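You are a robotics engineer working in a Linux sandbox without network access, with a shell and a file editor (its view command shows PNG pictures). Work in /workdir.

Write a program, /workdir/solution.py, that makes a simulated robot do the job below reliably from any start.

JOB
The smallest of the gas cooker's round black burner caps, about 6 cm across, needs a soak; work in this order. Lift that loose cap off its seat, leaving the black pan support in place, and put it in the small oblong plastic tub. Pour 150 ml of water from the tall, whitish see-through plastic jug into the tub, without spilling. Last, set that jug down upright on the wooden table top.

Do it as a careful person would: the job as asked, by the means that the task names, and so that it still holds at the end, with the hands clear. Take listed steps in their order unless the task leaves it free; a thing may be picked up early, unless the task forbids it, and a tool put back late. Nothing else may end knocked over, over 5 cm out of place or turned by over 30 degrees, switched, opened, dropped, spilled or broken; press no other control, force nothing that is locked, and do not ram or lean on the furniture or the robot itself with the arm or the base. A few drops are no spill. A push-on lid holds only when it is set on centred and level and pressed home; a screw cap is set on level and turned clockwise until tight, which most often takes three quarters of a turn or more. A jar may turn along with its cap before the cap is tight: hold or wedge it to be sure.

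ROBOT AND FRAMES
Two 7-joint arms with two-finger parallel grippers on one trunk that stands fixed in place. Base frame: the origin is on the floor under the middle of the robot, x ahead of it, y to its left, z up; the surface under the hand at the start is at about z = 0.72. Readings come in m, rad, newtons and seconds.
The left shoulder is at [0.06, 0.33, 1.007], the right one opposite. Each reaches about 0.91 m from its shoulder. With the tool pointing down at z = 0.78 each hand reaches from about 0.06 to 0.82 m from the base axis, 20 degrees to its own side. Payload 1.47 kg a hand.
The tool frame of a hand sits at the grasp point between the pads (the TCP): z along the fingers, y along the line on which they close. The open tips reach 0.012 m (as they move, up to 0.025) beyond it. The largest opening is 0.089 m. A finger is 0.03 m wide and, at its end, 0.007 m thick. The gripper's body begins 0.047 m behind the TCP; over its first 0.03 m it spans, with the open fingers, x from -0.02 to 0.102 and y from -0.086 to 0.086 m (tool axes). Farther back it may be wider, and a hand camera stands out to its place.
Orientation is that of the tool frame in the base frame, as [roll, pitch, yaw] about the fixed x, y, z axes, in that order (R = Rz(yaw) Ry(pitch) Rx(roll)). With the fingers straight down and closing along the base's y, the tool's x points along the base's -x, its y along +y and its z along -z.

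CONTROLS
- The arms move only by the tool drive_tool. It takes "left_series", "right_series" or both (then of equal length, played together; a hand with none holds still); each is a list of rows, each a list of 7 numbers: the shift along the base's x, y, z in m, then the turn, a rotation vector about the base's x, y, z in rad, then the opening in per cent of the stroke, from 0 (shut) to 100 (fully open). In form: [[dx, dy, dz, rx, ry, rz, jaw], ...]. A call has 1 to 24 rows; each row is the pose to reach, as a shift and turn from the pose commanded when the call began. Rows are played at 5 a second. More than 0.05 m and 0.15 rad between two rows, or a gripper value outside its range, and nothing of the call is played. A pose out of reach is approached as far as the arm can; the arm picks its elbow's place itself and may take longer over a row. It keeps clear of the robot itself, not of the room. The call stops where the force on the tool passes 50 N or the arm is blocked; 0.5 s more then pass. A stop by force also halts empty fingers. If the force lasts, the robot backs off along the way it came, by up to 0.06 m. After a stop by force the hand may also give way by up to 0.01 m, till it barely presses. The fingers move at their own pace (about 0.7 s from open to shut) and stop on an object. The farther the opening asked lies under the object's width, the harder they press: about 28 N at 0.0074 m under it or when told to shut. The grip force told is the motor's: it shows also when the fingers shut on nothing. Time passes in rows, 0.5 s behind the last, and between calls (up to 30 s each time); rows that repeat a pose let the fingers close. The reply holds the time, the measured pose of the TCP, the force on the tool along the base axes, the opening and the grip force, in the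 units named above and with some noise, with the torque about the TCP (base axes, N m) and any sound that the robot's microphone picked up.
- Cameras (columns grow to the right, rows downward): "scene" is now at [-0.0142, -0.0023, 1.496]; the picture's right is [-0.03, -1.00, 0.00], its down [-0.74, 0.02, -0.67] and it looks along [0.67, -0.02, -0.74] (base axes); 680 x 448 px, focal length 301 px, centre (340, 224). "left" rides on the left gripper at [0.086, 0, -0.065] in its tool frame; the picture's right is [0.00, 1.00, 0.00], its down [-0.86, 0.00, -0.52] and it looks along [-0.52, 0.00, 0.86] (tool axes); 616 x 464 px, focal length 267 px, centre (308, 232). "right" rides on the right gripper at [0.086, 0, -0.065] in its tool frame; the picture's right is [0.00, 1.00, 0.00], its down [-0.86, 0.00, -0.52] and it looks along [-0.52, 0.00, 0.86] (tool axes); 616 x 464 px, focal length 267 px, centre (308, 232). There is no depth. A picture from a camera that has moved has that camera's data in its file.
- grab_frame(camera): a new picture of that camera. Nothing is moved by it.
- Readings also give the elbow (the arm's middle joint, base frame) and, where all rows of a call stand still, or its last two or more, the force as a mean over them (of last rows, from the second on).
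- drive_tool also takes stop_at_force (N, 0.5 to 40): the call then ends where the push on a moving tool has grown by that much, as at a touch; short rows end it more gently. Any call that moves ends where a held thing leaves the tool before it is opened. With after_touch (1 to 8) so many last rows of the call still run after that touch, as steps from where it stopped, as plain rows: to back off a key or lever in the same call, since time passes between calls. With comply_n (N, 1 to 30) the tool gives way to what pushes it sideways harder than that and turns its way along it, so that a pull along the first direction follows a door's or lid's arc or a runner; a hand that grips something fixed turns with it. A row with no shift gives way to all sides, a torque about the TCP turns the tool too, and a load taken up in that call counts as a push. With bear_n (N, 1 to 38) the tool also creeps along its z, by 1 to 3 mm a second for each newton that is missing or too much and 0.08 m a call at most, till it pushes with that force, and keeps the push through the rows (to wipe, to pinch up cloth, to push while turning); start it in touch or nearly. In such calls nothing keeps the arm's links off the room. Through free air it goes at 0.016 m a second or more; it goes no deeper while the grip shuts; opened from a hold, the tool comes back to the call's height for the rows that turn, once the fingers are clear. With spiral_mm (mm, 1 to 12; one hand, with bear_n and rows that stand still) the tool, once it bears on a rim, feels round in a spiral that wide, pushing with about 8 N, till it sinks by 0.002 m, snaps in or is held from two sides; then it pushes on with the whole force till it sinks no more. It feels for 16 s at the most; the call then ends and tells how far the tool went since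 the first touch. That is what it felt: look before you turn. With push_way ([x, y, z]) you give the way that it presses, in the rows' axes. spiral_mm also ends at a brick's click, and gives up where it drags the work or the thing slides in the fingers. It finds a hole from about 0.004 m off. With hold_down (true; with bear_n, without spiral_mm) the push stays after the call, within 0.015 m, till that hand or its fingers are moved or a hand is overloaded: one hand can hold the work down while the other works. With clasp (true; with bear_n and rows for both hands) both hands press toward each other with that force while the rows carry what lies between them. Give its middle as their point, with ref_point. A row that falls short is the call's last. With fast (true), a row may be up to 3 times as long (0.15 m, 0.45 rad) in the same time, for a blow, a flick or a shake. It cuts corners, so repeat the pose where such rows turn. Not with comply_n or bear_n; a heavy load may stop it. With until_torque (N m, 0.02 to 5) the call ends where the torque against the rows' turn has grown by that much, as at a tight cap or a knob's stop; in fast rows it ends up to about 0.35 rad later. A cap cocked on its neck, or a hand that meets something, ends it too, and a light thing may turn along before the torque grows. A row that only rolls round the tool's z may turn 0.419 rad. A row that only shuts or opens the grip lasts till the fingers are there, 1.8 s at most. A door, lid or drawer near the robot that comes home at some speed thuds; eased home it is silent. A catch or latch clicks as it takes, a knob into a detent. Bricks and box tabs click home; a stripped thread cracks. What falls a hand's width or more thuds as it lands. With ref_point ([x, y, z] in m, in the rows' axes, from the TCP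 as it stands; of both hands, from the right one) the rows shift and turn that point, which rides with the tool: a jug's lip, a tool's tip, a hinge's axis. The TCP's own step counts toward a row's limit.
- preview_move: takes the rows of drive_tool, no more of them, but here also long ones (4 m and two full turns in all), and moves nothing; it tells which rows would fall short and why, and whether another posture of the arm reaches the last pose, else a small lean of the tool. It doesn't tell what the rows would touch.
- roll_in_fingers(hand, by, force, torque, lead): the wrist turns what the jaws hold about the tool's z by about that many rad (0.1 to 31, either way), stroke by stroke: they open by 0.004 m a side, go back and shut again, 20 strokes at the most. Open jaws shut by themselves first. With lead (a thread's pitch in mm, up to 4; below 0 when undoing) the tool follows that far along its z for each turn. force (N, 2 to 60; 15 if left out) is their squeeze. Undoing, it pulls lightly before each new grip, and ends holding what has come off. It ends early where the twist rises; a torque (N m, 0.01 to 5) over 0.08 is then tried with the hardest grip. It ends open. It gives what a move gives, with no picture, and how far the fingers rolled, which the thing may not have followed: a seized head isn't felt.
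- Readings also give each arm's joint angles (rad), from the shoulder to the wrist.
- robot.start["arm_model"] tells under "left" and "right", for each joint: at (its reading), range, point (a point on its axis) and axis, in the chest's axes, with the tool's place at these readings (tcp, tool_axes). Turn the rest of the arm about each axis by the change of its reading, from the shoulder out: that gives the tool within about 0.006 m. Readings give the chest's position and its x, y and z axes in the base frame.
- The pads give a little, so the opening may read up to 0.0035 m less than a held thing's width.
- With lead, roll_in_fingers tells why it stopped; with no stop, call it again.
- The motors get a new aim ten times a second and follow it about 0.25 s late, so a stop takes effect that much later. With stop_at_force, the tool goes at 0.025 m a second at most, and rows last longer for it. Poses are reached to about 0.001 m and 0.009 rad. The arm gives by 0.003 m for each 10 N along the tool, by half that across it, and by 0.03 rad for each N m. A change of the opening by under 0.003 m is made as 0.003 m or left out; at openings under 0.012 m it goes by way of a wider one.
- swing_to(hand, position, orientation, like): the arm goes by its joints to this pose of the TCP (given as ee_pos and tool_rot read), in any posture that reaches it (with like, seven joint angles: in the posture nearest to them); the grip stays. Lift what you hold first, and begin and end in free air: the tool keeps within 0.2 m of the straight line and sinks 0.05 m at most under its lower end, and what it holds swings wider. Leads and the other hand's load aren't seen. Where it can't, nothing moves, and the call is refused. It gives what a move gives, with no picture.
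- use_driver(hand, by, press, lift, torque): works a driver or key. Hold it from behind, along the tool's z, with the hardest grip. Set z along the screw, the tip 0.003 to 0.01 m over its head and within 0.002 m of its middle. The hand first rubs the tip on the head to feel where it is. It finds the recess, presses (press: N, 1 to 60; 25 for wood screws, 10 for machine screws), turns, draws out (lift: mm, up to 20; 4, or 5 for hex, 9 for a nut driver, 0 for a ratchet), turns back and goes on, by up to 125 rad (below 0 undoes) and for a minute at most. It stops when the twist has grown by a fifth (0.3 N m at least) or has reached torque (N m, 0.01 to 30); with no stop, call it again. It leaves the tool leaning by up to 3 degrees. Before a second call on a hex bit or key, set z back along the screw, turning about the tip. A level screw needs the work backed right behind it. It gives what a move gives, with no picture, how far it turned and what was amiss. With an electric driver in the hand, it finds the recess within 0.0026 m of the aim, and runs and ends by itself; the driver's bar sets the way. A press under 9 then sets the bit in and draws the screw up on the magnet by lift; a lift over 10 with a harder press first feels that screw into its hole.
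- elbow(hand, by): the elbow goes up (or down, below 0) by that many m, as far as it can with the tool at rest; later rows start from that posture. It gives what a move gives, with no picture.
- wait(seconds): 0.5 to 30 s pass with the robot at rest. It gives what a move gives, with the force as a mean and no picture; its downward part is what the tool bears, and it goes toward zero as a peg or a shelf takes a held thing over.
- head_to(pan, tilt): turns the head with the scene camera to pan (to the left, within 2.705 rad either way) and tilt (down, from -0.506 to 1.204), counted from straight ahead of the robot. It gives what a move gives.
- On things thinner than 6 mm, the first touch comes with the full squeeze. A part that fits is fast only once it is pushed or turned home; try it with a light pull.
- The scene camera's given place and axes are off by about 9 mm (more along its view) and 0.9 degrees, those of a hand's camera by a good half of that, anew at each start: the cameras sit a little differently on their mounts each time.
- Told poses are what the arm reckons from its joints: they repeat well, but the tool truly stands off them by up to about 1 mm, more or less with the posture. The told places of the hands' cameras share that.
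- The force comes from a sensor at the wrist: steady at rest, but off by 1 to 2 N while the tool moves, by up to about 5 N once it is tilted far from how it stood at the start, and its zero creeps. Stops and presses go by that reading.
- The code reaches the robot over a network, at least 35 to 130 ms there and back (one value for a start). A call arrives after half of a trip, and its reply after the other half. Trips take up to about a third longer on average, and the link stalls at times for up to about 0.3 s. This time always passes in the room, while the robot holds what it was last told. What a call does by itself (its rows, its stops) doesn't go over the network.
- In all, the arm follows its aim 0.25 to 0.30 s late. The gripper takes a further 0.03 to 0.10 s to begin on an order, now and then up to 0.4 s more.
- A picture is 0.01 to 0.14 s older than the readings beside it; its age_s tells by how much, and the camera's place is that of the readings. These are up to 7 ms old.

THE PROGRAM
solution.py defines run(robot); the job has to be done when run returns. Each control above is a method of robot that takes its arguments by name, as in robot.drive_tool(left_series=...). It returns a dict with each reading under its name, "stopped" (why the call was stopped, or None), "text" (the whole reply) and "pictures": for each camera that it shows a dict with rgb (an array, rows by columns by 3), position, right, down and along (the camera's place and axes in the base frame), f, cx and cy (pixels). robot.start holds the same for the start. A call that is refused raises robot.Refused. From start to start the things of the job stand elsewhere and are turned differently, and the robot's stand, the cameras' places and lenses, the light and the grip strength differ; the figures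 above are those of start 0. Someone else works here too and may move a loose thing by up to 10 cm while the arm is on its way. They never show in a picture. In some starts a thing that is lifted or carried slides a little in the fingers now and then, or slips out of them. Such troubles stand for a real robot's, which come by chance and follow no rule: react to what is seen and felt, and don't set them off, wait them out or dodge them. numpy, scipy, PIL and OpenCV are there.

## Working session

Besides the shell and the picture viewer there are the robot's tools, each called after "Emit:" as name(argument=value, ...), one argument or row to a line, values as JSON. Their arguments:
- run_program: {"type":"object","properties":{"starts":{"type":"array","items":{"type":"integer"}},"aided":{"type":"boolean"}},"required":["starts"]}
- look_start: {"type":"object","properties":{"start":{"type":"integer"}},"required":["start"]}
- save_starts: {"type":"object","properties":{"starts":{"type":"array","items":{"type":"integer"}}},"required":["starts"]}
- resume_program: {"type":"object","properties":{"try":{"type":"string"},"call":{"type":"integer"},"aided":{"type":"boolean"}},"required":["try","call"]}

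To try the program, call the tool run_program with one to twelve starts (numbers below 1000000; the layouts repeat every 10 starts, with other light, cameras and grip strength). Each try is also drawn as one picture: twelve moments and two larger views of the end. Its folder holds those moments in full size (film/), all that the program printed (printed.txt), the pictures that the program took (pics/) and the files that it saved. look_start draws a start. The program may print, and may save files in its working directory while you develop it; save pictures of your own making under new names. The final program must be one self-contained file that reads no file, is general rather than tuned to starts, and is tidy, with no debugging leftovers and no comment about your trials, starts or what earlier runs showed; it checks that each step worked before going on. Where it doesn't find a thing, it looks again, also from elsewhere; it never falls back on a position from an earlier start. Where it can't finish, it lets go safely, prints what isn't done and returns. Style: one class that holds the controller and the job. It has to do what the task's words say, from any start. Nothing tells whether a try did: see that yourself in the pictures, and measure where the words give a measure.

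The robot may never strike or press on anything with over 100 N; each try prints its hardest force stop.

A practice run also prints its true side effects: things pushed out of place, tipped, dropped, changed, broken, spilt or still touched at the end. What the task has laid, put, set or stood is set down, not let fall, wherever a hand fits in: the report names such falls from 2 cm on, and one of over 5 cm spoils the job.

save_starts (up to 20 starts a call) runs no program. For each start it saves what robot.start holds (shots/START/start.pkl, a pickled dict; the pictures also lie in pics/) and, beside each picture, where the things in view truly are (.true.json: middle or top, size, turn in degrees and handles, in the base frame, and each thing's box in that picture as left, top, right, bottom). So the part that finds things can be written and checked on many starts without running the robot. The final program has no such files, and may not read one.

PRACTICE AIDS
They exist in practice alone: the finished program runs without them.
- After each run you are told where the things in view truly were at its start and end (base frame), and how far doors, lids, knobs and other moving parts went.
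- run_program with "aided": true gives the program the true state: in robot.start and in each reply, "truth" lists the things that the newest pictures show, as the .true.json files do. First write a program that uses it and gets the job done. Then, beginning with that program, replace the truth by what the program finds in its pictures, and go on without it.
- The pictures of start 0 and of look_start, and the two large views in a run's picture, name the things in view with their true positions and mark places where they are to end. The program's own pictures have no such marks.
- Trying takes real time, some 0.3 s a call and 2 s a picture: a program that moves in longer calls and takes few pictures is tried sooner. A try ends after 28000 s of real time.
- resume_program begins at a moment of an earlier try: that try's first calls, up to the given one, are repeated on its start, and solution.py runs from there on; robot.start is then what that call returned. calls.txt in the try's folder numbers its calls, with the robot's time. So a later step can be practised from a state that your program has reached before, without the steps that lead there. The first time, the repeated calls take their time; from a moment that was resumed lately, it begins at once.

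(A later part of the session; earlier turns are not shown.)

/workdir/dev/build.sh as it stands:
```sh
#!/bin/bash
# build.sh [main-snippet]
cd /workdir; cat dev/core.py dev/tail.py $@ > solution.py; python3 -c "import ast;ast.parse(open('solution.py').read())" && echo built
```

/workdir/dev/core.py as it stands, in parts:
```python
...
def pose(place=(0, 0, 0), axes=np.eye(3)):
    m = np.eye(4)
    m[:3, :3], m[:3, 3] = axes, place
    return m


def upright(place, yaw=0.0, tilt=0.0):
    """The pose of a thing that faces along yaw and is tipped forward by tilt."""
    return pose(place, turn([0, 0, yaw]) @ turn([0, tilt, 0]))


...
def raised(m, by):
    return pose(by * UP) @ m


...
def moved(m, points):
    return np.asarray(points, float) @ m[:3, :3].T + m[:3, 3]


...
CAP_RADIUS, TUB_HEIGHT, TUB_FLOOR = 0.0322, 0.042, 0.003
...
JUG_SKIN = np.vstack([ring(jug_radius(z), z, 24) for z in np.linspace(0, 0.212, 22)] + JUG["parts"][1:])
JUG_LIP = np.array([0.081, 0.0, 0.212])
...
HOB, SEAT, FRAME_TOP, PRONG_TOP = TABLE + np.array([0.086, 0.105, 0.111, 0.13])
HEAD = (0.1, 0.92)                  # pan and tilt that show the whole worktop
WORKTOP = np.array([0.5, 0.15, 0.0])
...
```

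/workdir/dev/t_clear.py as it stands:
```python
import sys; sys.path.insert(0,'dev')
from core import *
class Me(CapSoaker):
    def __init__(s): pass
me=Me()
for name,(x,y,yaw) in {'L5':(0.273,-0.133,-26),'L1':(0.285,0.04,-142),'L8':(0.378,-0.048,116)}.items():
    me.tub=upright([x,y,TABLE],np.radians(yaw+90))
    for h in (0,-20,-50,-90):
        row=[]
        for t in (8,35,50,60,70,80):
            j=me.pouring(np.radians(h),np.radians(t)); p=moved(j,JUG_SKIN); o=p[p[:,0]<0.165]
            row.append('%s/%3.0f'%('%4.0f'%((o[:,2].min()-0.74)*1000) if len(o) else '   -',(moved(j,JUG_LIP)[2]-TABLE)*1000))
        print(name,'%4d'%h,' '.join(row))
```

```bash
cd /workdir; sed -n 800,1400p dev/core.py
```

```text
    def bars_from(self, at):
        """How far off the z axis of a pose, along its x and y, the bars and the bare burner's edge are."""
        points = np.linspace(BARS[:, 0], BARS[:, 1], 60).reshape(-1, 3)
        if self.lies_flat():
            points = np.vstack([points, ring(0.022, 0)])
        return np.abs(moved(np.linalg.inv(at) @ self.burner, points)[:, :2])

    def yaw_among_bars(self):
        """The yaw with which the cap can be gripped and lifted without touching the pan support, or None."""
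        def room(yaw):
            beyond = np.abs(self.bars_from(upright(self.cap[:3, 3], yaw)) - [0, 0.045]) - [0.016, 0.008]
            return np.linalg.norm(np.maximum(beyond, 0), axis=1).min() - BAR_RADIUS

        best = max(np.radians(np.arange(-120, 60, 3)), key=lambda a: min(room(a), 0.008) - 0.004 * abs(a - CAP_YAW))
        free = np.linalg.norm(self.bars_from(self.cap), axis=1).min() > CAP_RADIUS + BAR_RADIUS - 0.001
        return best if self.seated() or (free and room(best) > 0.002 and self.lies_flat()) else None

    def yaw_on_table(self, hand):
        """The yaw with which the hand gets down to the cap clear of the tub and of other things, or None."""
        place, side = self.cap[:3, 3], -1 if self.cap_over_tub() else 1

        def cramp(yaw):
            fingers = moved(upright(place, yaw), box([-0.016, 0, 0.016], [-0.056, -0.04, 0.04, 0.056], [0]))
            return max(0.02 - (side * (self.beyond_tub(fingers) + 0.004)).min(), 0)

        best = self.roomy_yaw(hand, self.cap, ALL_ROUND, [5 * cramp(yaw) for yaw in ALL_ROUND])
        free = self.beyond_tub(place) > CAP_RADIUS + 0.004 and self.room(moved(upright(place, best), HAND_OUTLINE)) > 0
        return best if (free or self.cap_over_tub()) and cramp(best) < 0.006 and self.lies_flat() else None

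    def grip_yaw(self, hand):
        if self.on_table():
            return self.yaw_on_table(hand)
        return CAP_YAW if self.burner is None else self.yaw_among_bars()

    def sliding_yaw(self, hand):
        return self.roomy_yaw(hand, self.cap, ALL_ROUND) if self.on_table() else CAP_YAW

    def grasp_pose(self, hand):
        """The tool pose at the cap's underside, turned for gripping it or, where that fails, for sliding it."""
        yaw = self.grip_yaw(hand)
        return self.from_above(hand, self.cap[:3, 3], self.sliding_yaw(hand) if yaw is None else yaw)

    def approach_cap(self, hand):
        """Brings the hand over the cap from the robot's side, and looks at it and at the pan support."""
        over = raised(self.grasp_pose(hand), 0.07)
        first_look = pose([-0.015, -0.04 if hand == "right" else 0.02, 0.04]) @ over
        self.follow_jug()
        gate = pose([min(over[0, 3], self.jug[0, 3] - 0.23), first_look[1, 3], SEAT + 0.13], over[:3, :3])
        self.clear_jug_from(hand, [gate, first_look, over])
        self.roll_toward(hand, over)
        self.move(hand, gate, first_look)
        view = self.look(hand)
        self.refine_cap(view, 0.11)
        if self.burner is None and not self.on_table():
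            turned = [upright(self.cap[:3, 3], yaw) for yaw in np.radians(np.arange(-45, 46, 3))]
            self.burner = search(view, SUPPORT, turned, [0, 0, 0], 0.004)[0]
            x, y, _ = np.moveaxis(moved(np.linalg.inv(self.burner), CELLS), -1, 0)
            off_cooker = np.max([KNOB_TIPS - x, COOKER_SIDES[0] - y, y - COOKER_SIDES[1]], 0)
            self.room_map = np.minimum(self.room_map, np.float32(off_cooker))

    def refine_cap(self, view, reach):
        """Fits the cap in a hand camera's view. Once dropped, it may lie aslant or stand on its edge."""
        if not self.on_table() and self.burner is not None:
            for bar in SUPPORT["parts"]:
                paint(view, view["clear"], moved(self.burner, bar), 0)
        blue_black = view["clear"] * (view["red"] < np.minimum(0.95 * view["blue"], 140))
        if self.on_table() and apart(self.cap, self.tub) > 0.06:
            paint(view, view["clear"], moved(self.tub, TUB["parts"][0]), 0)
        heights = [self.floor_height()] if self.on_table() else [HOB, SEAT, SEAT + 0.012]
        flat = [at_height(self.cap, z) for z in heights]
        cases = [(flat, 0.01, 0), (flat, 0.15, 0.04)]
        for bases, tilt in ((flat[:2], 0.4), (flat[:1], 0.9), (flat[:1], np.pi / 2)):
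            lying = [upright(CAP_RADIUS * np.sin(tilt) * UP, yaw, tilt) for yaw in ALL_ROUND[::2]]
            cases.append(([base @ m for base in bases for m in lying], 0.2, 0.04 + 0.1 * np.sin(tilt)))
        best, merit = None, 0.45
        for guesses, slant, handicap in cases:
            found = sorted((search(view, CAP, [m], [reach, reach, 0], 0.005) for m in guesses), key=lambda r: -r[1])
            for near, _ in found[:5]:
                cap, share = fit(view, CAP, near, np.array([0.01] * 3 + [slant, slant, 1e-4]), reach=10)
                face = sample(blue_black, project(view, moved(cap, ring(0.018, 0.005)))[None]).mean()
                score = share * min(0.3 + face, 1) - handicap
                if score > merit and (self.on_table() or self.burner is None or apart(cap, self.burner) < 0.16):
                    best, merit = cap, score
        if best is None:
            raise RuntimeError("the hand camera does not show the cap")
        self.cap = pose(moved(best, 0.0055 * UP) - 0.0055 * UP)

    def hover(self, hand):
        """Holds the open fingers over the cap, with the jug out of the way there and on the way out."""
        grasp = self.grasp_pose(hand)
        self.clear_jug_from(hand, [self.tool(hand), grasp] + self.way_out(hand, grasp) * self.seated(), 0.012)
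        self.roll_toward(hand, grasp)
        self.jaw[hand] = ROUND_CAP if self.on_table() or self.seated() else CLOSE_TO_CAP
        around = TABLE + (0.075 if self.grip_yaw(hand) is None else 0.03) if self.on_table() else PRONG_TOP
        self.move(hand, at_height(grasp, 0.036 + max(self.cap_top(), around)))

    def roomier_place(self):
        """Where, a short slide away, the fingers have more room round the cap."""
        place = self.cap[:3, 3]
        if self.cap_over_tub():
            return self.tub[:3, 3]
        if self.on_table():
            return max(place + grid([0.05, 0.05, 0], 0.005), key=lambda p: min(
                self.room(p[None]) - 0.03, self.beyond_tub(p), 0.08) - 0.1 * np.linalg.norm(p - place))
        if apart(self.cap, self.burner) < 0.028:
            return self.burner[:3, 3]
        return moved(self.burner, toward_roomy_gap(*moved(np.linalg.inv(self.burner), place)[:2]))

    def tips_fit(self, at):
        """Whether the shut fingers can stand at a pose beside the things that surround the cap."""
        if self.on_table():
            return min(self.room(at[None, :3, 3]), abs(self.beyond_tub(at[:3, 3]))) > 0.024
        return np.linalg.norm(self.bars_from(at), axis=1).min() > BAR_RADIUS + 0.018

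    def slide_cap(self, hand):
        """Slides the cap toward a roomier place with the shut fingertips on it; if it sticks, another way."""
        place, yaw = self.cap[:3, 3], self.sliding_yaw(hand)
        shift = (self.roomier_place() - place) * [1, 1, 0]
        in_vain = sum(np.linalg.norm(place - earlier) < 0.006 for earlier in self.slid_from)
        self.slid_from.append(place)
        if in_vain:
            shift = turn((np.arctan2(shift[1], shift[0]) + 2.4 * in_vain) * UP) @ [0.03, 0, 0]
        axes = max((self.from_above(hand, p, yaw)[:3, :3] for p in (place, place + shift)), key=lambda m: m[2, 2])

        def share(offset):
            free = [self.tips_fit(pose(place + offset + k * shift, axes)) for k in np.linspace(0, 1, 21)]
            return (np.cumprod(free).sum() - 1) / 20

        offsets = [d + 0.011 * UP for d in grid([0.027, 0.027, 0], 0.003) if np.linalg.norm(d) < 0.028]
        offset = max(offsets, key=lambda d: np.linalg.norm(shift) * share(d) - 0.4 * np.linalg.norm(d[:2]))
        if share(offset) <= 0:
            raise RuntimeError("the fingertips do not get at the cap")
        shift *= share(offset)
        top = pose(place + offset, axes) @ pose([0, 0, -0.012 - finger_advance(0)])
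        above = at_height(top, self.tool(hand)[2, 3])
        self.clear_jug_from(hand, [above, pose(shift) @ above], 0.012)
        self.grip(hand, SHUT)
        self.move(hand, above, step=0.015)
        touched = self.feel(hand, raised(top, -0.02), step=0.004, force=2.0)
        if touched and self.tool(hand)[2, 3] < self.cap_top() + 0.04:
            self.play(hand, self.path(hand, [pose(shift) @ self.tool(hand)], 0.003, 0.1), bear_n=4.0)
            self.cap = at_height(pose(place + shift), self.floor_height())
        self.move(hand, at_height(self.tool(hand), above[2, 3]), step=0.015)

    def close_on_cap(self, hand):
        """Lowers the fingers past the cap's rim, as far as what it lies on lets them, shuts them and lifts."""
        grasp = self.grasp_pose(hand)
        advance = finger_advance(2 * CAP_RADIUS) - finger_advance(self.opening(hand))
        grasp = grasp @ pose([0, 0, 0.006 + CAP_RADIUS * abs(grasp[2, 1]) - 0.012 - finger_advance(2 * CAP_RADIUS)])
        self.move(hand, at_height(grasp, 0.025 + (TABLE + 0.035 if self.on_table() else PRONG_TOP)))
        if self.feel(hand, grasp if self.seated() else at_height(grasp, self.floor_height() + 0.008), step=0.003):
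            if self.tool(hand)[2, 3] > grasp[2, 3] + 0.008:
                self.move(hand, raised(grasp, 0.08), step=0.015)
                raise RuntimeError("the fingers met something beside the cap")
            self.move(hand, raised(self.tool(hand), advance))
        self.grip(hand, SHUT)
        self.cap_hand, self.slid_from = hand, []
        if not self.holds_cap() or self.feel(hand, raised(self.tool(hand), 0.016), step=0.005, force=12.0):
            self.cap_hand = None
            self.grip(hand, CLOSE_TO_CAP)
            raise RuntimeError("the cap did not come up with the fingers")
        lifted = at_height(self.tool(hand), self.carry_height(self.on_table()))
        self.move(hand, lifted, step=0.009)
        if not self.on_table():
            self.move(hand, *self.way_out(hand, lifted), step=0.03)

    def way_out(self, hand, start):
        """The way off the cooker, with the hand's flat side to the jug, and down toward the table."""
        x, y, _ = self.burner[:3, 3]
        lane, high = max(start[1, 3], y + 0.004), self.carry_height(False)
        places = [(start[0, 3], lane, high), (x - 0.2, lane, high), (x - 0.28, lane - 0.035, self.carry_height(True))]
        return [self.from_above(hand, place, -np.pi / 2) for place in places]

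    def carry_height(self, over_table):
        """The height of the tool that carries the cap just clear of the tub, or of the pan support."""
        return 0.031 + (TABLE + TUB_HEIGHT if over_table else PRONG_TOP)

    def roomy_yaw(self, hand, place, yaws, penalties=0.0):
        """Of the yaws within the wrist's range, the one that keeps the lowered hand clearest of things."""
        yaws = np.asarray(yaws, float)
        rooms = [min(0.07, self.room(moved(upright(place[:3, 3], yaw), HAND_OUTLINE))) for yaw in yaws]
        strain = np.abs(wrap(yaws - self.bearing(hand, place) - (0.15 if hand == "right" else -0.15)))
        return float(yaws[np.argmax(np.array(rooms) - penalties - 0.002 * strain - (strain > 2.85))])

    def deliver_cap(self):
        """Lays the held cap in the tub, or on the table for the other hand if the tub is out of reach."""
        hand = self.cap_hand
        for _ in range(4):
            if self.stretch(hand, self.tub) > REACH_DOWN:
                self.put_cap_down()
                return
            askew = np.tile(np.radians(np.arange(-25, 26, 5)), 2)
            yaws = yaw_of(self.tub) + askew + np.repeat([0, np.pi], len(askew) // 2)
            yaw = self.roomy_yaw(hand, self.tub, yaws, 0.03 * np.abs(askew))
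            self.bring_cap(self.from_above(hand, self.tub[:3, 3], yaw))
            if self.check_tub_below():
                self.lay_cap(self.from_above(hand, self.tub[:3, 3] + 0.002 * UP, yaw))
                return
        raise RuntimeError("the tub keeps moving")

    def check_tub_below(self):
        """Whether the tub is still under the held cap. Where it is hidden, the hand backs off to look."""
        for _ in range(2):
            with suppress(RuntimeError):
                return self.find_tub()
            self.move(self.cap_hand, pose([-0.05, 0, 0.08]) @ self.tool(self.cap_hand), step=0.03)
        return self.find_tub()

    def put_cap_down(self):
        """Lays a held cap on a bare part of the table, between the hands."""
        hand = self.cap_hand
        if hand and self.holds_cap():
            spot = self.bare_spot([0.37, 0.15], 0.09)
            floor = self.from_above(hand, spot, self.roomy_yaw(hand, pose(spot), ALL_ROUND))
            self.bring_cap(floor)
            self.lay_cap(floor)

    def bring_cap(self, floor):
        """Carries the cap low over the table to above a place, turning it where the hand has room."""
        hand, height = self.cap_hand, self.carry_height(True)
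        start = at_height(self.tool(hand), height)
        if self.burner is not None:
            start[0, 3] = min(start[0, 3], self.burner[0, 3] - 0.25)
        self.follow_jug()
        self.clear_jug_from(hand, [start, pose(start[:3, 3], floor[:3, :3]), floor])
        self.move(hand, start, step=0.02)
        self.roll_toward(hand, floor)
        self.move(hand, at_height(floor, height), step=0.03)

    def lay_cap(self, floor):
        """Lowers the cap until it is felt to touch, and lets go."""
        hand = self.cap_hand
        resting = floor @ pose([0, 0, -0.012 - finger_advance(2 * CAP_RADIUS)])
        self.move(hand, at_height(resting, self.tool(hand)[2, 3]), raised(resting, TUB_HEIGHT + 0.007), step=0.02)
        touched = self.feel(hand, raised(resting, 0.026), step=0.005, force=3.0)
        if touched or not self.feel(hand, raised(resting, -0.012)) or not self.holds_cap():
            self.move(hand, at_height(floor, self.carry_height(True)), step=0.02)
            raise RuntimeError("the cap did not come to rest where it should")
        self.grip(hand, CLOSE_TO_CAP)
        self.cap, self.cap_hand = pose(floor[:3, 3]), None
        self.move(hand, raised(self.tool(hand), 0.06), step=0.015)

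    # ----------------------------------------------------------------------------------- the jug

    def held_jug(self):
        return self.tool("left") @ self.jug_in_hand

    def holding(self, jug):
        """The tool pose that puts the held jug in a pose."""
        return jug @ np.linalg.inv(self.jug_in_hand)

    def pinches_handle(self):
        return abs(self.opening("left") - HANDLE_WIDTH) < 0.003

    def check_jug(self):
        """A handle that has slid past the pads may still hang on a finger, so the weight decides."""
        if self.jug_in_hand is not None and not self.pinches_handle() and self.load() < self.unladen + EMPTY_JUG / 2:
            self.jug_in_hand = None
            raise RuntimeError("the jug has left the hand")

    def grip_is_sound(self):
        """Whether the handle is seen to be still well within the pads."""
        seen = self.watch_jug() is not None
        return seen and self.pinches_handle() and np.linalg.norm(moved(self.jug_in_hand, HANDLE_GRIP[:3, 3])) < 0.01

    def refine_jug(self, guess, reach, yaws):
        """The standing jug's pose as the left camera shows it. The handle counts as much as the whole."""
        view = self.look("left")
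        body, _ = search(view, JUG_BODY, [guess], [reach, reach, 0], 0.008)
        turned = [upright(body[:3, 3], yaw_of(guess) + yaw) for yaw in yaws]
        near, _ = max((search(view, JUG, [m], [0.012, 0.012, 0.004], 0.004) for m in turned),
                      key=lambda r: r[1] + contrast(view, JUG_HANDLE, r[0])[0])
        jug, share = fit(view, JUG, near, np.array([0.005, 0.005, 0.003, 0.002, 0.002, 0.1]), reach=12)
        if share < 0.5:
            raise RuntimeError("the hand camera does not show the jug")
        return upright(jug[:3, 3], yaw_of(jug))

    def take_jug(self):
        """Grips the upright part of the handle from the side, just under its bend, and lifts the jug.

        A jug that has slid in the fingers is first stood back where it came from, and taken anew.
        """
        if self.jug_in_hand is not None:
            if self.grip_is_sound():
                return
            self.put_jug_back()
        self.park("left")
        self.follow_jug()
        self.move("left", self.jug @ pose([0.02, 0.22, 0.06]) @ HANDLE_GRIP)
        jug = self.refine_jug(self.jug, 0.12, np.radians(np.arange(-60, 61, 7.5)))
        for gap in (0.13, 0.06):
            for _ in range(3):
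                self.jaw["left"] = OPEN if gap > 0.1 else ROUND_HANDLE
                self.move("left", jug @ pose([0, gap, 0]) @ HANDLE_GRIP, step=0.025)
                before, jug = jug, self.refine_jug(jug, 0.016, np.radians([-6, -3, 0, 3, 6]))
                if apart(jug, before) < 0.005:
                    break
        self.jug = jug
        self.move("left", jug @ pose([0, 0.045, 0]) @ HANDLE_GRIP, step=0.01)
        self.unladen = self.load()
        if self.feel("left", jug @ HANDLE_GRIP, step=0.004, force=3.0):
            raise RuntimeError("the fingers met something beside the handle")
        self.grip("left", SHUT)
        if not self.pinches_handle():
            self.grip("left", ROUND_HANDLE)
            raise RuntimeError("the fingers did not close on the handle")
        self.jug_in_hand = np.linalg.inv(HANDLE_GRIP)
        self.move("left", raised(self.tool("left"), 0.01), raised(self.tool("left"), 0.04), step=0.008)
        if self.volume is None:
            self.volume = self.expected = self.see_water(self.load() - self.unladen - EMPTY_JUG)
        else:
            self.watch_jug()

    def watch_jug(self):
        """Measures how the jug sits in the fingers now. Gives the view that shows it, or None."""
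        self.check_jug()
        view = self.look("left")
        spread, pivot = np.array([0.002, 0.003, 0.004, 0.04, 0.025, 0.04]), HANDLE_GRIP[:3, 3]
        jug, share = fit(view, JUG, self.held_jug(), spread, pivot, reach=16)
        if share < 0.7:
            slides = [pose([0, y, 0]) @ pose(pivot, turn([roll, 0, 0])) @ pose(-pivot) @ pose(axes=turn([0, 0, spin]))
                      for y in (-0.008, 0, 0.008) for roll in (-0.12, 0, 0.12) for spin in (-0.2, -0.1, 0, 0.1)]
            jug, share = best_fit(view, JUG, [jug] + [self.held_jug() @ m for m in slides], spread, pivot, reach=16)
        if share < 0.45:
            return None
        self.jug_in_hand = np.linalg.inv(self.tool("left")) @ jug
        return view

    def carry_jug(self, goal):
        """Takes the held jug to a pose, high enough to pass over the cooker and the tub."""
        jug = self.held_jug()
        targets = [goal]
        if apart(jug, goal) > 0.05:
            height = max(jug[2, 3], goal[2, 3], PRONG_TOP + 0.02)
            targets = [at_height(jug, height), at_height(goal, height), goal]
        self.move("left", *map(self.holding, targets), step=0.025, angle=0.07)
        self.check_jug()

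    def right_jug(self):
        """Tips the held jug back where it is, high enough for its foot to swing over the tub."""
        jug, here = self.held_jug(), self.tool("left")
        if tilt_of(jug) > 2 * CARRY_TILT:
            high = at_height(here, max(here[2, 3], TABLE + TUB_HEIGHT + 0.23))
            level = self.holding(upright(jug[:3, 3], yaw_of(jug), CARRY_TILT))
            self.move("left", high, pose(high[:3, 3], level[:3, :3]), step=0.02, angle=0.09)

    def headings(self, jug_at):
        """Headings for a held jug, of which jug_at gives the pose, those first that suit the arm best."""
        def strain(heading):
            wrist = jug_at(heading) @ HANDLE_GRIP @ pose([0, 0, -0.25])
            return abs(self.stretch("left", wrist) - 0.38)
        return sorted(np.radians(np.arange(-90, 21, 10)), key=strain)

    def stand_jug(self):
        """Stands the held jug on a bare part of the table."""
        self.check_jug()
        if self.jug_in_hand is None:
            return
        self.right_jug()
        for _ in range(3):
            spot = self.bare_spot([0.44, 0.12], 0.085)
            options = (upright(spot, heading) for heading in self.headings(lambda h: upright(spot, h)))
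            goal = next((m for m in options if self.reaches("left", self.holding(raised(m, 0.14)), self.holding(m))),
                        None)
            if goal is None:
                raise RuntimeError("the arm does not reach a free place on the table")
            self.carry_jug(raised(goal, TUB_HEIGHT + 0.03))
            self.find_tub()
            if apart(self.tub, goal) > 0.175:
                break
        self.lower_jug(goal)

    def put_jug_back(self):
        """Frees the left hand by standing the jug where it was taken from."""
        if self.jug_in_hand is not None:
            self.right_jug()
            self.carry_jug(raised(self.jug, 0.04))
            self.lower_jug(self.jug)
            self.park("left")

    def lower_jug(self, goal):
        """Lowers the jug until it is felt to stand, lets go and takes the hand away."""
        self.watch_jug()
        self.carry_jug(raised(goal, 0.022))
        if not self.feel("left", self.holding(raised(goal, -0.015)), step=0.0015, force=2.0):
            self.carry_jug(raised(goal, 0.08))
            raise RuntimeError("the jug did not come to rest")
        self.jug = upright(self.held_jug()[:3, 3], yaw_of(self.held_jug()))
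        self.grip("left", ROUND_HANDLE)
        self.jug_in_hand = None
        free = self.jug @ pose([0, 0, -0.002]) @ HANDLE_GRIP
        self.move("left", free, free @ pose([0, 0, -0.07]), step=0.01)

    # --------------------------------------------------------------------------------- the water

    def pouring(self, heading, tilt):
        """The jug's pose with its lip over the tub, as low as it clears the rim and the table."""
        lip = self.tub[:3, 3] - 0.012 * np.array([np.cos(heading), np.sin(heading), 0])
        jug = upright(lip, heading, tilt) @ pose(-JUG_LIP)
        x, y, z = moved(np.linalg.inv(self.tub) @ jug, JUG_SKIN).T
        over_tub = (np.abs(x) < 0.075) & (np.abs(y) < 0.103)
        return raised(jug, (np.where(over_tub, TUB_HEIGHT, 0.004) - z).max() + 0.013 + 0.02 * np.cos(tilt) ** 2)

    def tip_to(self, tilt, angle=0.09):
        """Tips the jug over the tub, keeping its heading and its lip's place."""
        now, heading = tilt_of(self.held_jug()), yaw_of(self.held_jug())
        tilts = np.linspace(now, tilt, int(abs(tilt - now) / angle) + 2)[1:]
        self.move("left", *(self.holding(self.pouring(heading, t)) for t in tilts), angle=0.14)
        self.check_jug()

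    def face_tub(self):
        """Brings the jug to the tub, nearly upright, from a side where it has room to lie down."""
        headings = self.headings(lambda h: self.pouring(h, 0.7))
        rooms = {h: self.room(moved(self.pouring(h, 1.3), JUG["parts"][0])) for h in headings}
        for heading in sorted(headings, key=lambda h: rooms[h] < min(0.05, max(rooms[h] for h in headings[:4]))):
            way = [self.pouring(heading, tilt) for tilt in (CARRY_TILT, 0.8, 1.45)]
            if self.reaches("left", *map(self.holding, [at_height(way[0], PRONG_TOP + 0.02)] + way)):
                self.carry_jug(way[0])
                return
        raise RuntimeError("the arm cannot tip the jug over the tub")

    def check_aim(self):
        if not self.grip_is_sound():
            raise RuntimeError("the handle has slid in the fingers")
        if not self.find_tub():
            raise RuntimeError("the tub was moved")

    def see_water(self, guess):
        """The water in the held jug by its line, sought near a guess. If the line does not show, the guess."""
        view = self.watch_jug()
        if view is None:
            return guess
        for count in range(2, 13):
            view["rgb"] += (self.look("left")["rgb"] - view["rgb"]) / count
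            seen = water_in_view(view, self.held_jug(), guess - 90, guess + 90)
            if seen is not None:
                return seen
        return guess

    def read_water(self):
        """Measures what is left in the jug, setting out from what the flow law and the weight tell."""
        self.tip_to(READ_TILT)
        load = self.load()
        weighed = self.expected if self.tare is None else load - self.tare
        now = self.see_water(0.9 * self.expected + 0.1 * weighed)
        if self.tipped:
            self.poured += self.volume - now
            self.crest_error += brim_tilt(self.expected) - brim_tilt(now)
        self.volume, self.expected, self.tare = now, now, load - now

    def pour(self):
        """Pours most of the amount, measures what went, and tops up until it is right."""
        self.take_jug()
        self.right_jug()
        self.find_tub()
        self.face_tub()
        self.check_aim()
        self.tare = None
        for _ in range(6):
            self.read_water()
            missing = WANTED - self.poured
            if missing < 4:
                return
            self.dispense(missing - 20 if missing > 50 else missing)
        raise RuntimeError("the water does not run as it should")

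    def dispense(self, amount):
        """Tips the jug until, by the flow law, the amount has run out."""
        goal = self.volume - amount
        self.tip_to(brim_tilt(self.volume) + self.crest_error - np.radians(5))
        self.check_aim()
        aim, self.tipped = brim_tilt(goal - 10) + self.crest_error, True
        while self.expected > goal + 1 and aim < np.pi / 2:
            clock, tilt = self.state["clock"], tilt_of(self.held_jug())
            excess, missing = self.expected - capacity(tilt - self.crest_error), self.expected - goal
            if excess < missing + 4:
                self.tip_to(aim, angle=0.012)
                aim += 0.003
            else:
                seconds = FLOW_TIME * np.log(excess / (excess - missing)) - 1.0
                if seconds < 0.5:
                    break
                self.call("wait", seconds=float(seconds))
            times = np.arange(clock, self.state["clock"], 0.05)
            for t in np.interp(times, [clock, self.state["clock"] - 0.5], [tilt, tilt_of(self.held_jug())]):
                self.expected -= max(self.expected - capacity(t - self.crest_error), 0) * 0.05 / FLOW_TIME

    # ----------------------------------------------------------------------------------- the end

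    def finish(self):
        self.stand_jug()
        self.clear_view()
        for camera in ("left", "scene"):
            jug, share = fit(self.look(camera), JUG, self.jug, np.array([0.005] * 3 + [0.02] * 3))
            if share > 0.5 and jug[2, 2] > 0.99 and abs(jug[2, 3] - TABLE) < 0.015:
                return
        raise RuntimeError("the jug is not seen standing on the table")


def run(robot):
    CapSoaker(robot).run()
```

```bash
cd /workdir; python3 dev/t_clear.py; python3 - <<'E'
p='dev/core.py'; s=open(p).read()
a='''        """The jug's pose with its lip over the tub, as low as it clears the rim and the table."""
        lip = self.tub[:3, 3] - 0.012 * np.array([np.cos(heading), np.sin(heading), 0])
        jug = upright(lip, heading, tilt) @ pose(-JUG_LIP)
        x, y, z = moved(np.linalg.inv(self.tub) @ jug, JUG_SKIN).T
        over_tub = (np.abs(x) < 0.075) & (np.abs(y) < 0.103)
        return raised(jug, (np.where(over_tub, TUB_HEIGHT, 0.004) - z).max() + 0.013 + 0.02 * np.cos(tilt) ** 2)
'''
b='''        """The jug's pose with its lip over the tub, as low as it clears the rim, the table and the robot's plate."""
        lip = self.tub[:3, 3] - 0.012 * np.array([np.cos(heading), np.sin(heading), 0])
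        jug = upright(lip, heading, tilt) @ pose(-JUG_LIP)
        x, y, z = moved(np.linalg.inv(self.tub) @ jug, JUG_SKIN).T
        over_tub, over_plate = (np.abs(x) < 0.075) & (np.abs(y) < 0.103), moved(jug, JUG_SKIN)[:, 0] < PLATE_EDGE
        below = np.select([over_tub, over_plate], [TUB_HEIGHT, PLATE_HEIGHT], 0.004)
        return raised(jug, (below - z).max() + 0.013 + 0.02 * np.cos(tilt) ** 2)
'''
assert s.count(a)==1; s=s.replace(a,b)
a='''HEAD = (0.1, 0.92)   '''
b='''PLATE_EDGE, PLATE_HEIGHT = 0.17, 0.02   # the plate on which the robot stands: its front, and its top over the table
HEAD = (0.1, 0.92)   '''
assert s.count(a)==1; s=s.replace(a,b)
open(p,'w').write(s)
E
echo; python3 dev/t_clear.py; awk 'length>120' dev/core.py; cp dev/core.py dev/core_v021.py; cat dev/tail.py; cat dev/ev.sh
```

```text
L5    0   60/281   10/188    5/140    2/103    2/ 68   27/ 56
L5  -20   60/281   10/188    5/140    2/103   -1/ 65   27/ 56
L5  -50   60/281   11/188    5/140    2/103    2/ 68   27/ 56
L5  -90    -/281    -/188    -/140    -/103    -/ 65    -/ 56
L1    0   62/281   10/188    5/140    2/103    4/ 70   27/ 56
L1  -20   62/281   10/188    5/140    2/103   -1/ 65   27/ 56
L1  -50   64/281   14/188    5/140    2/103   -1/ 65   27/ 56
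L1  -90    -/281    -/188    -/140    -/103    -/ 65    -/ 56
L8    0  129/281   56/188   35/140    8/103   -1/ 65   27/ 56
L8  -20    -/281   48/188   35/140   15/103    9/ 68   29/ 56
L8  -50    -/281    -/188    -/140    -/103    -/ 67    -/ 56
L8  -90    -/281    -/188    -/140    -/103    -/ 68    -/ 56

L5    0   60/281   26/204   21/156   18/119   15/ 81   27/ 56
L5  -20   60/281   26/204   21/156   18/119   15/ 81   27/ 56
L5  -50   60/281   26/203   21/156   18/119   15/ 81   27/ 56
L5  -90    -/281    -/188    -/140    -/103    -/ 65    -/ 56
L1    0   62/281   26/204   21/156   18/119   15/ 81   27/ 56
L1  -20   62/281   26/204   21/156   18/119   15/ 81   27/ 56
L1  -50   64/281   26/200   21/156   18/119   15/ 81   27/ 56
L1  -90    -/281    -/188    -/140    -/103    -/ 65    -/ 56
L8    0  129/281   56/188   35/140   24/119   15/ 81   27/ 56
L8  -20    -/281   48/188   35/140   25/113   20/ 79   29/ 56
L8  -50    -/281    -/188    -/140    -/103    -/ 67    -/ 56
L8  -90    -/281    -/188    -/140    -/103    -/ 68    -/ 56


# ======================================================================== DEV ONLY
import pickle as _pk, time as _time, traceback as _tb, functools as _ft
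np.set_printoptions(precision=4, suppress=True, linewidth=200)
_LOG = dict(calls=[], views=[], events=[])
_ME = []
def _clk():
    return _ME[0].state["clock"] if _ME else 0.0
_TXT = []
def _p(*a):
    line = "[%6.1f] " % _clk() + " ".join(map(str, a)); _TXT.append(line)
    if any(w in line for w in ("STOPPED", "REFUSED", "END")): print(line[:150])
def _d(m):
    return "(%.4f %.4f %.4f y%.1f t%.1f)" % (*m[:3, 3], np.degrees(yaw_of(m)), np.degrees(tilt_of(m)))
_fit0, _search0, _wiv0 = fit, search, water_in_view
_QUIET = [0]; _SH = []
def fit(view, shape, guess, spread, *a, **k):
    r = _fit0(view, shape, guess, spread, *a, **k); _SH.append(r[1])
    if not _QUIET[0]:
        _p("   fit", shape.get("name", "fingers"), [view.get("id")], _d(r[0]), "share %.2f" % r[1])
        _LOG["events"].append(("fit", shape.get("name", "fingers"), [view.get("id")], r, guess))
    return r
def search(view, shape, guesses, reach, step):
    r = _search0(view, shape, guesses, reach, step)
    if not _QUIET[0]:
        _p("   search", shape.get("name", "fingers"), _d(r[0]), "score %.2f" % r[1])
    return r
def water_in_view(view, jug, least, most):
    r = _wiv0(view, jug, least, most)
    _p("   WATER view", view.get("id"), "seen", r, "window %.0f..%.0f" % (least, most), "free", _wiv0(view, jug, 30, 1200))
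    _LOG["events"].append(("water", view.get("id"), jug, r, least, most))
    return r

class _Proxy:
    def __init__(s, robot):
        if "_SNAP" in globals():
            if "left_ee_pos" not in robot.start: robot.start = robot.wait(seconds=0.5)
            robot.start["pictures"] = {h: robot.grab_frame(camera=h)["pictures"][h] for h in HANDS}
        s._r, s.start, s.Refused, s.n, s.truth = robot, robot.start, robot.Refused, 0, {}
        s.see(robot.start)
    def see(s, r):
        t = r.get("truth")
        if t:
            for th in (t["things"] if isinstance(t, dict) else t):
                s.truth[th["name"]] = th
    def __getattr__(s, name):
        f = getattr(s._r, name)
        def g(**k):
            t0 = _time.time()
            s.n += 1
            try:
                r = f(**k)
            except s.Refused as e:
                _p("REFUSED", s.n, name, e); raise
            s.see(r)
            _LOG["calls"].append((s.n, name, k, {a: b for a, b in r.items() if a not in ("pictures", "truth")}, _time.time() - t0))
            if name == "preview_move":
                _p("PREVIEW", s.n, r["text"])
            elif r.get("stopped"):
                _p("touch" if "as was asked" in r["stopped"] else "STOPPED", s.n, name, r["stopped"][:34 if "as was asked" in r["stopped"] else 300], r.get("left_contact_force"), r.get("right_contact_force"))
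            if name == "drive_tool" and ("sound" in r["text"].lower() or "thud" in r["text"].lower()):
                _p("SOUND", s.n, [l for l in r["text"].splitlines() if "sound" in l.lower() or "thud" in l.lower()])
            return r
        return g

class Dev(CapSoaker):
    def __init__(s, robot):
        s.jug_in_hand = s.tub = s.cap_hand = None; super().__init__(_Proxy(robot)); _ME.append(s)
    def calibrate(s, hand):
        _QUIET[0] += 1
        try:
            super().calibrate(hand)
        finally:
            _QUIET[0] -= 1
        m = np.linalg.inv(s.told_mount[hand]) @ s.mount[hand]
        _p("   mount", hand, (m[:3, 3] * 1000).round(1), (turn_of(m[:3, :3]) * 1000).round(1), "share %.2f" % max(_SH[-7:]))
    def view(s, camera, picture):
        v = super().view(camera, picture); v["id"] = "%d_%s" % (s.robot.n, camera)
        _LOG["views"].append(dict(id=v["id"], camera=camera, pose=v["pose"], f=v["f"], centre=v["centre"], clock=_clk(),
            jpg=cv2.imencode(".png", np.ascontiguousarray(np.asarray(picture["rgb"], np.uint8)[..., ::-1]))[1],
            state={a: b for a, b in s.state.items() if a not in ("pictures", "truth")}, truth=dict(s.robot.truth),
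            jug_in_hand=s.jug_in_hand, tub=s.tub, ref=dict(clear=v['clear'])))
        for old in _LOG['views'][:-4]: _pack(old)
        return v
    def sight(s, shape, *a):
        _QUIET[0] += 1
        try:
            r = super().sight(shape, *a)
        finally:
            _QUIET[0] -= 1
        _p("   sight", shape["name"], r[0]["id"], _d(r[1]))
        return r
    def feel(s, hand, target, **k):
        if hand == "left" and s.jug_in_hand is not None: s.laden = np.mean([s.load() for _ in range(2)])
        return super().feel(hand, target, **k)
    def grip(s, hand, jaw):
        held = hand == "left" and s.jug_in_hand is not None and jaw == ROUND_HANDLE and hasattr(s, "laden")
        super().grip(hand, jaw)
        if held: _p("END set-down weight %.1f volume %.1f" % (s.laden - np.mean([s.load() for _ in range(2)]), s.volume))
    def tr(s):
        return " ".join("%s %s y%s t%s" % (n.split()[-1], np.round(t["centre"], 4), t.get("yaw"), t.get("tilt")) for n, t in s.robot.truth.items()
                        if n in ("small burner cap", "clear plastic tub", "plastic jug"))
    def joints(s):
        return "L%s R%s" % (np.round(s.state["left_joint angles"], 2), np.round(s.state["right_joint angles"], 2))

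def _wrap(name):
    f = getattr(Dev, name)
    def g(s, *a, **k):
        _p(">", name, "call", s.robot.n, *[_d(x) if getattr(x, "shape", 0) == (4, 4) else x for x in a if not isinstance(x, (list, dict))])
        _LOG.setdefault("snaps", []).append((s.robot.n, name, _pk.dumps({a_: b_ for a_, b_ in s.__dict__.items() if a_ not in ("robot", "state", "troubles", "brightest", "room_map", "table_red") and not callable(b_)})))
        try:
            r = f(s, *a, **k)
        except Exception as e:
            _p("!", name, repr(e), s.joints()); raise
        extra = ""
        if name == "read_water": extra = "volume %.1f tare %.1f poured %.1f crest %.2f" % (s.volume, s.tare, s.poured, np.degrees(s.crest_error))
        if name in ("refine_cap", "slide_cap", "close_on_cap"): extra = _d(s.cap) + " " + s.tr()[:48] + " tool %s" % s.tool("right")[:3, 3]
        if name == "dispense": extra = "expected %.1f" % s.expected
        if name == "take_jug": extra = "END volume %s opening %.4f" % (s.volume, s.opening("left"))
        if name == "watch_jug": extra = "in hand %s rpy %s open %.4f" % ((moved(s.jug_in_hand, HANDLE_GRIP[:3, 3]) * 1000).round(1), np.degrees(turn_of((HANDLE_GRIP @ s.jug_in_hand)[:3, :3])).round(1), s.opening("left"))
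        if name in ("find_tub", "survey"): extra = _d(s.tub) + " " + s.tr()
        if name in ("park", "roll_toward", "carry_jug", "tip_to", "take_cap", "lay_cap", "stand_jug", "bring_cap"): extra = s.joints()
        _p("<", name, r if isinstance(r, (bool, float, np.bool_)) else "", extra)
        return r
    setattr(Dev, name, g)
for _n in ("survey park roll_toward approach_cap refine_cap slide_cap close_on_cap hover find_tub cap_in_tub clear_jug_from take_cap deliver_cap bring_cap lay_cap take_jug watch_jug "
           "carry_jug put_jug_back lower_jug stand_jug tip_to face_tub read_water dispense finish put_cap_down feel cap_into_tub pour").split():
    if hasattr(Dev, _n): _wrap(_n)

def _pack(v):
    r = v.pop("ref", None)
    if r is not None:
        v["clear"] = cv2.imencode(".png", (r["clear"] * 255).astype(np.uint8))[1]

def _save():
    for v in _LOG["views"]: _pack(v)
    _LOG["room"] = _ME[0].room_map; _LOG["table_red"] = _ME[0].table_red; _LOG["mount"] = _ME[0].mount
    open("dev.txt", "w").write("\n".join(_TXT) + "\n")
    _pk.dump(_LOG, open("log.pkl", "wb"))

def run(robot):
    t0 = _time.time()
    me = Dev(robot)
    if "_SNAP" in globals():
        import base64, zlib
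        me.__dict__.update(_pk.loads(zlib.decompress(base64.b64decode(_SNAP))))
    try:
        _main(me)
    except Exception:
        print(_tb.format_exc())
    finally:
        import resource
        _p("END real %.0f s cpu %.0f mem %d" % (_time.time() - t0, _time.process_time(), resource.getrusage(resource.RUSAGE_SELF).ru_maxrss / 1000))
        _save()

def _main(me):
    me.run()
#!/bin/bash
# ev.sh run from to
awk -v a=$2 -v b=$3 '{t=$0; sub(/^\[ */,"",t); sub(/\].*/,"",t); if (t+0>=a && t+0<=b) print}' runs/$1/dev.txt | grep -E "dropped|STOPPED|touch|> feel|< refine_cap|< slide_cap|< close_on|^\[[ 0-9.]*\] ! (close|slide|hover|refine|approach)|< find_tub|sight cap" | sed -E 's/y-?0.0 t-?0.0//; s/ tub \[[0-9. ]*tool/ tool/; s/drive_tool stopped in//; s/L\[.*//' | cut -c1-175
```

```bash
cd /workdir; dev/build.sh
```

```text
built
```

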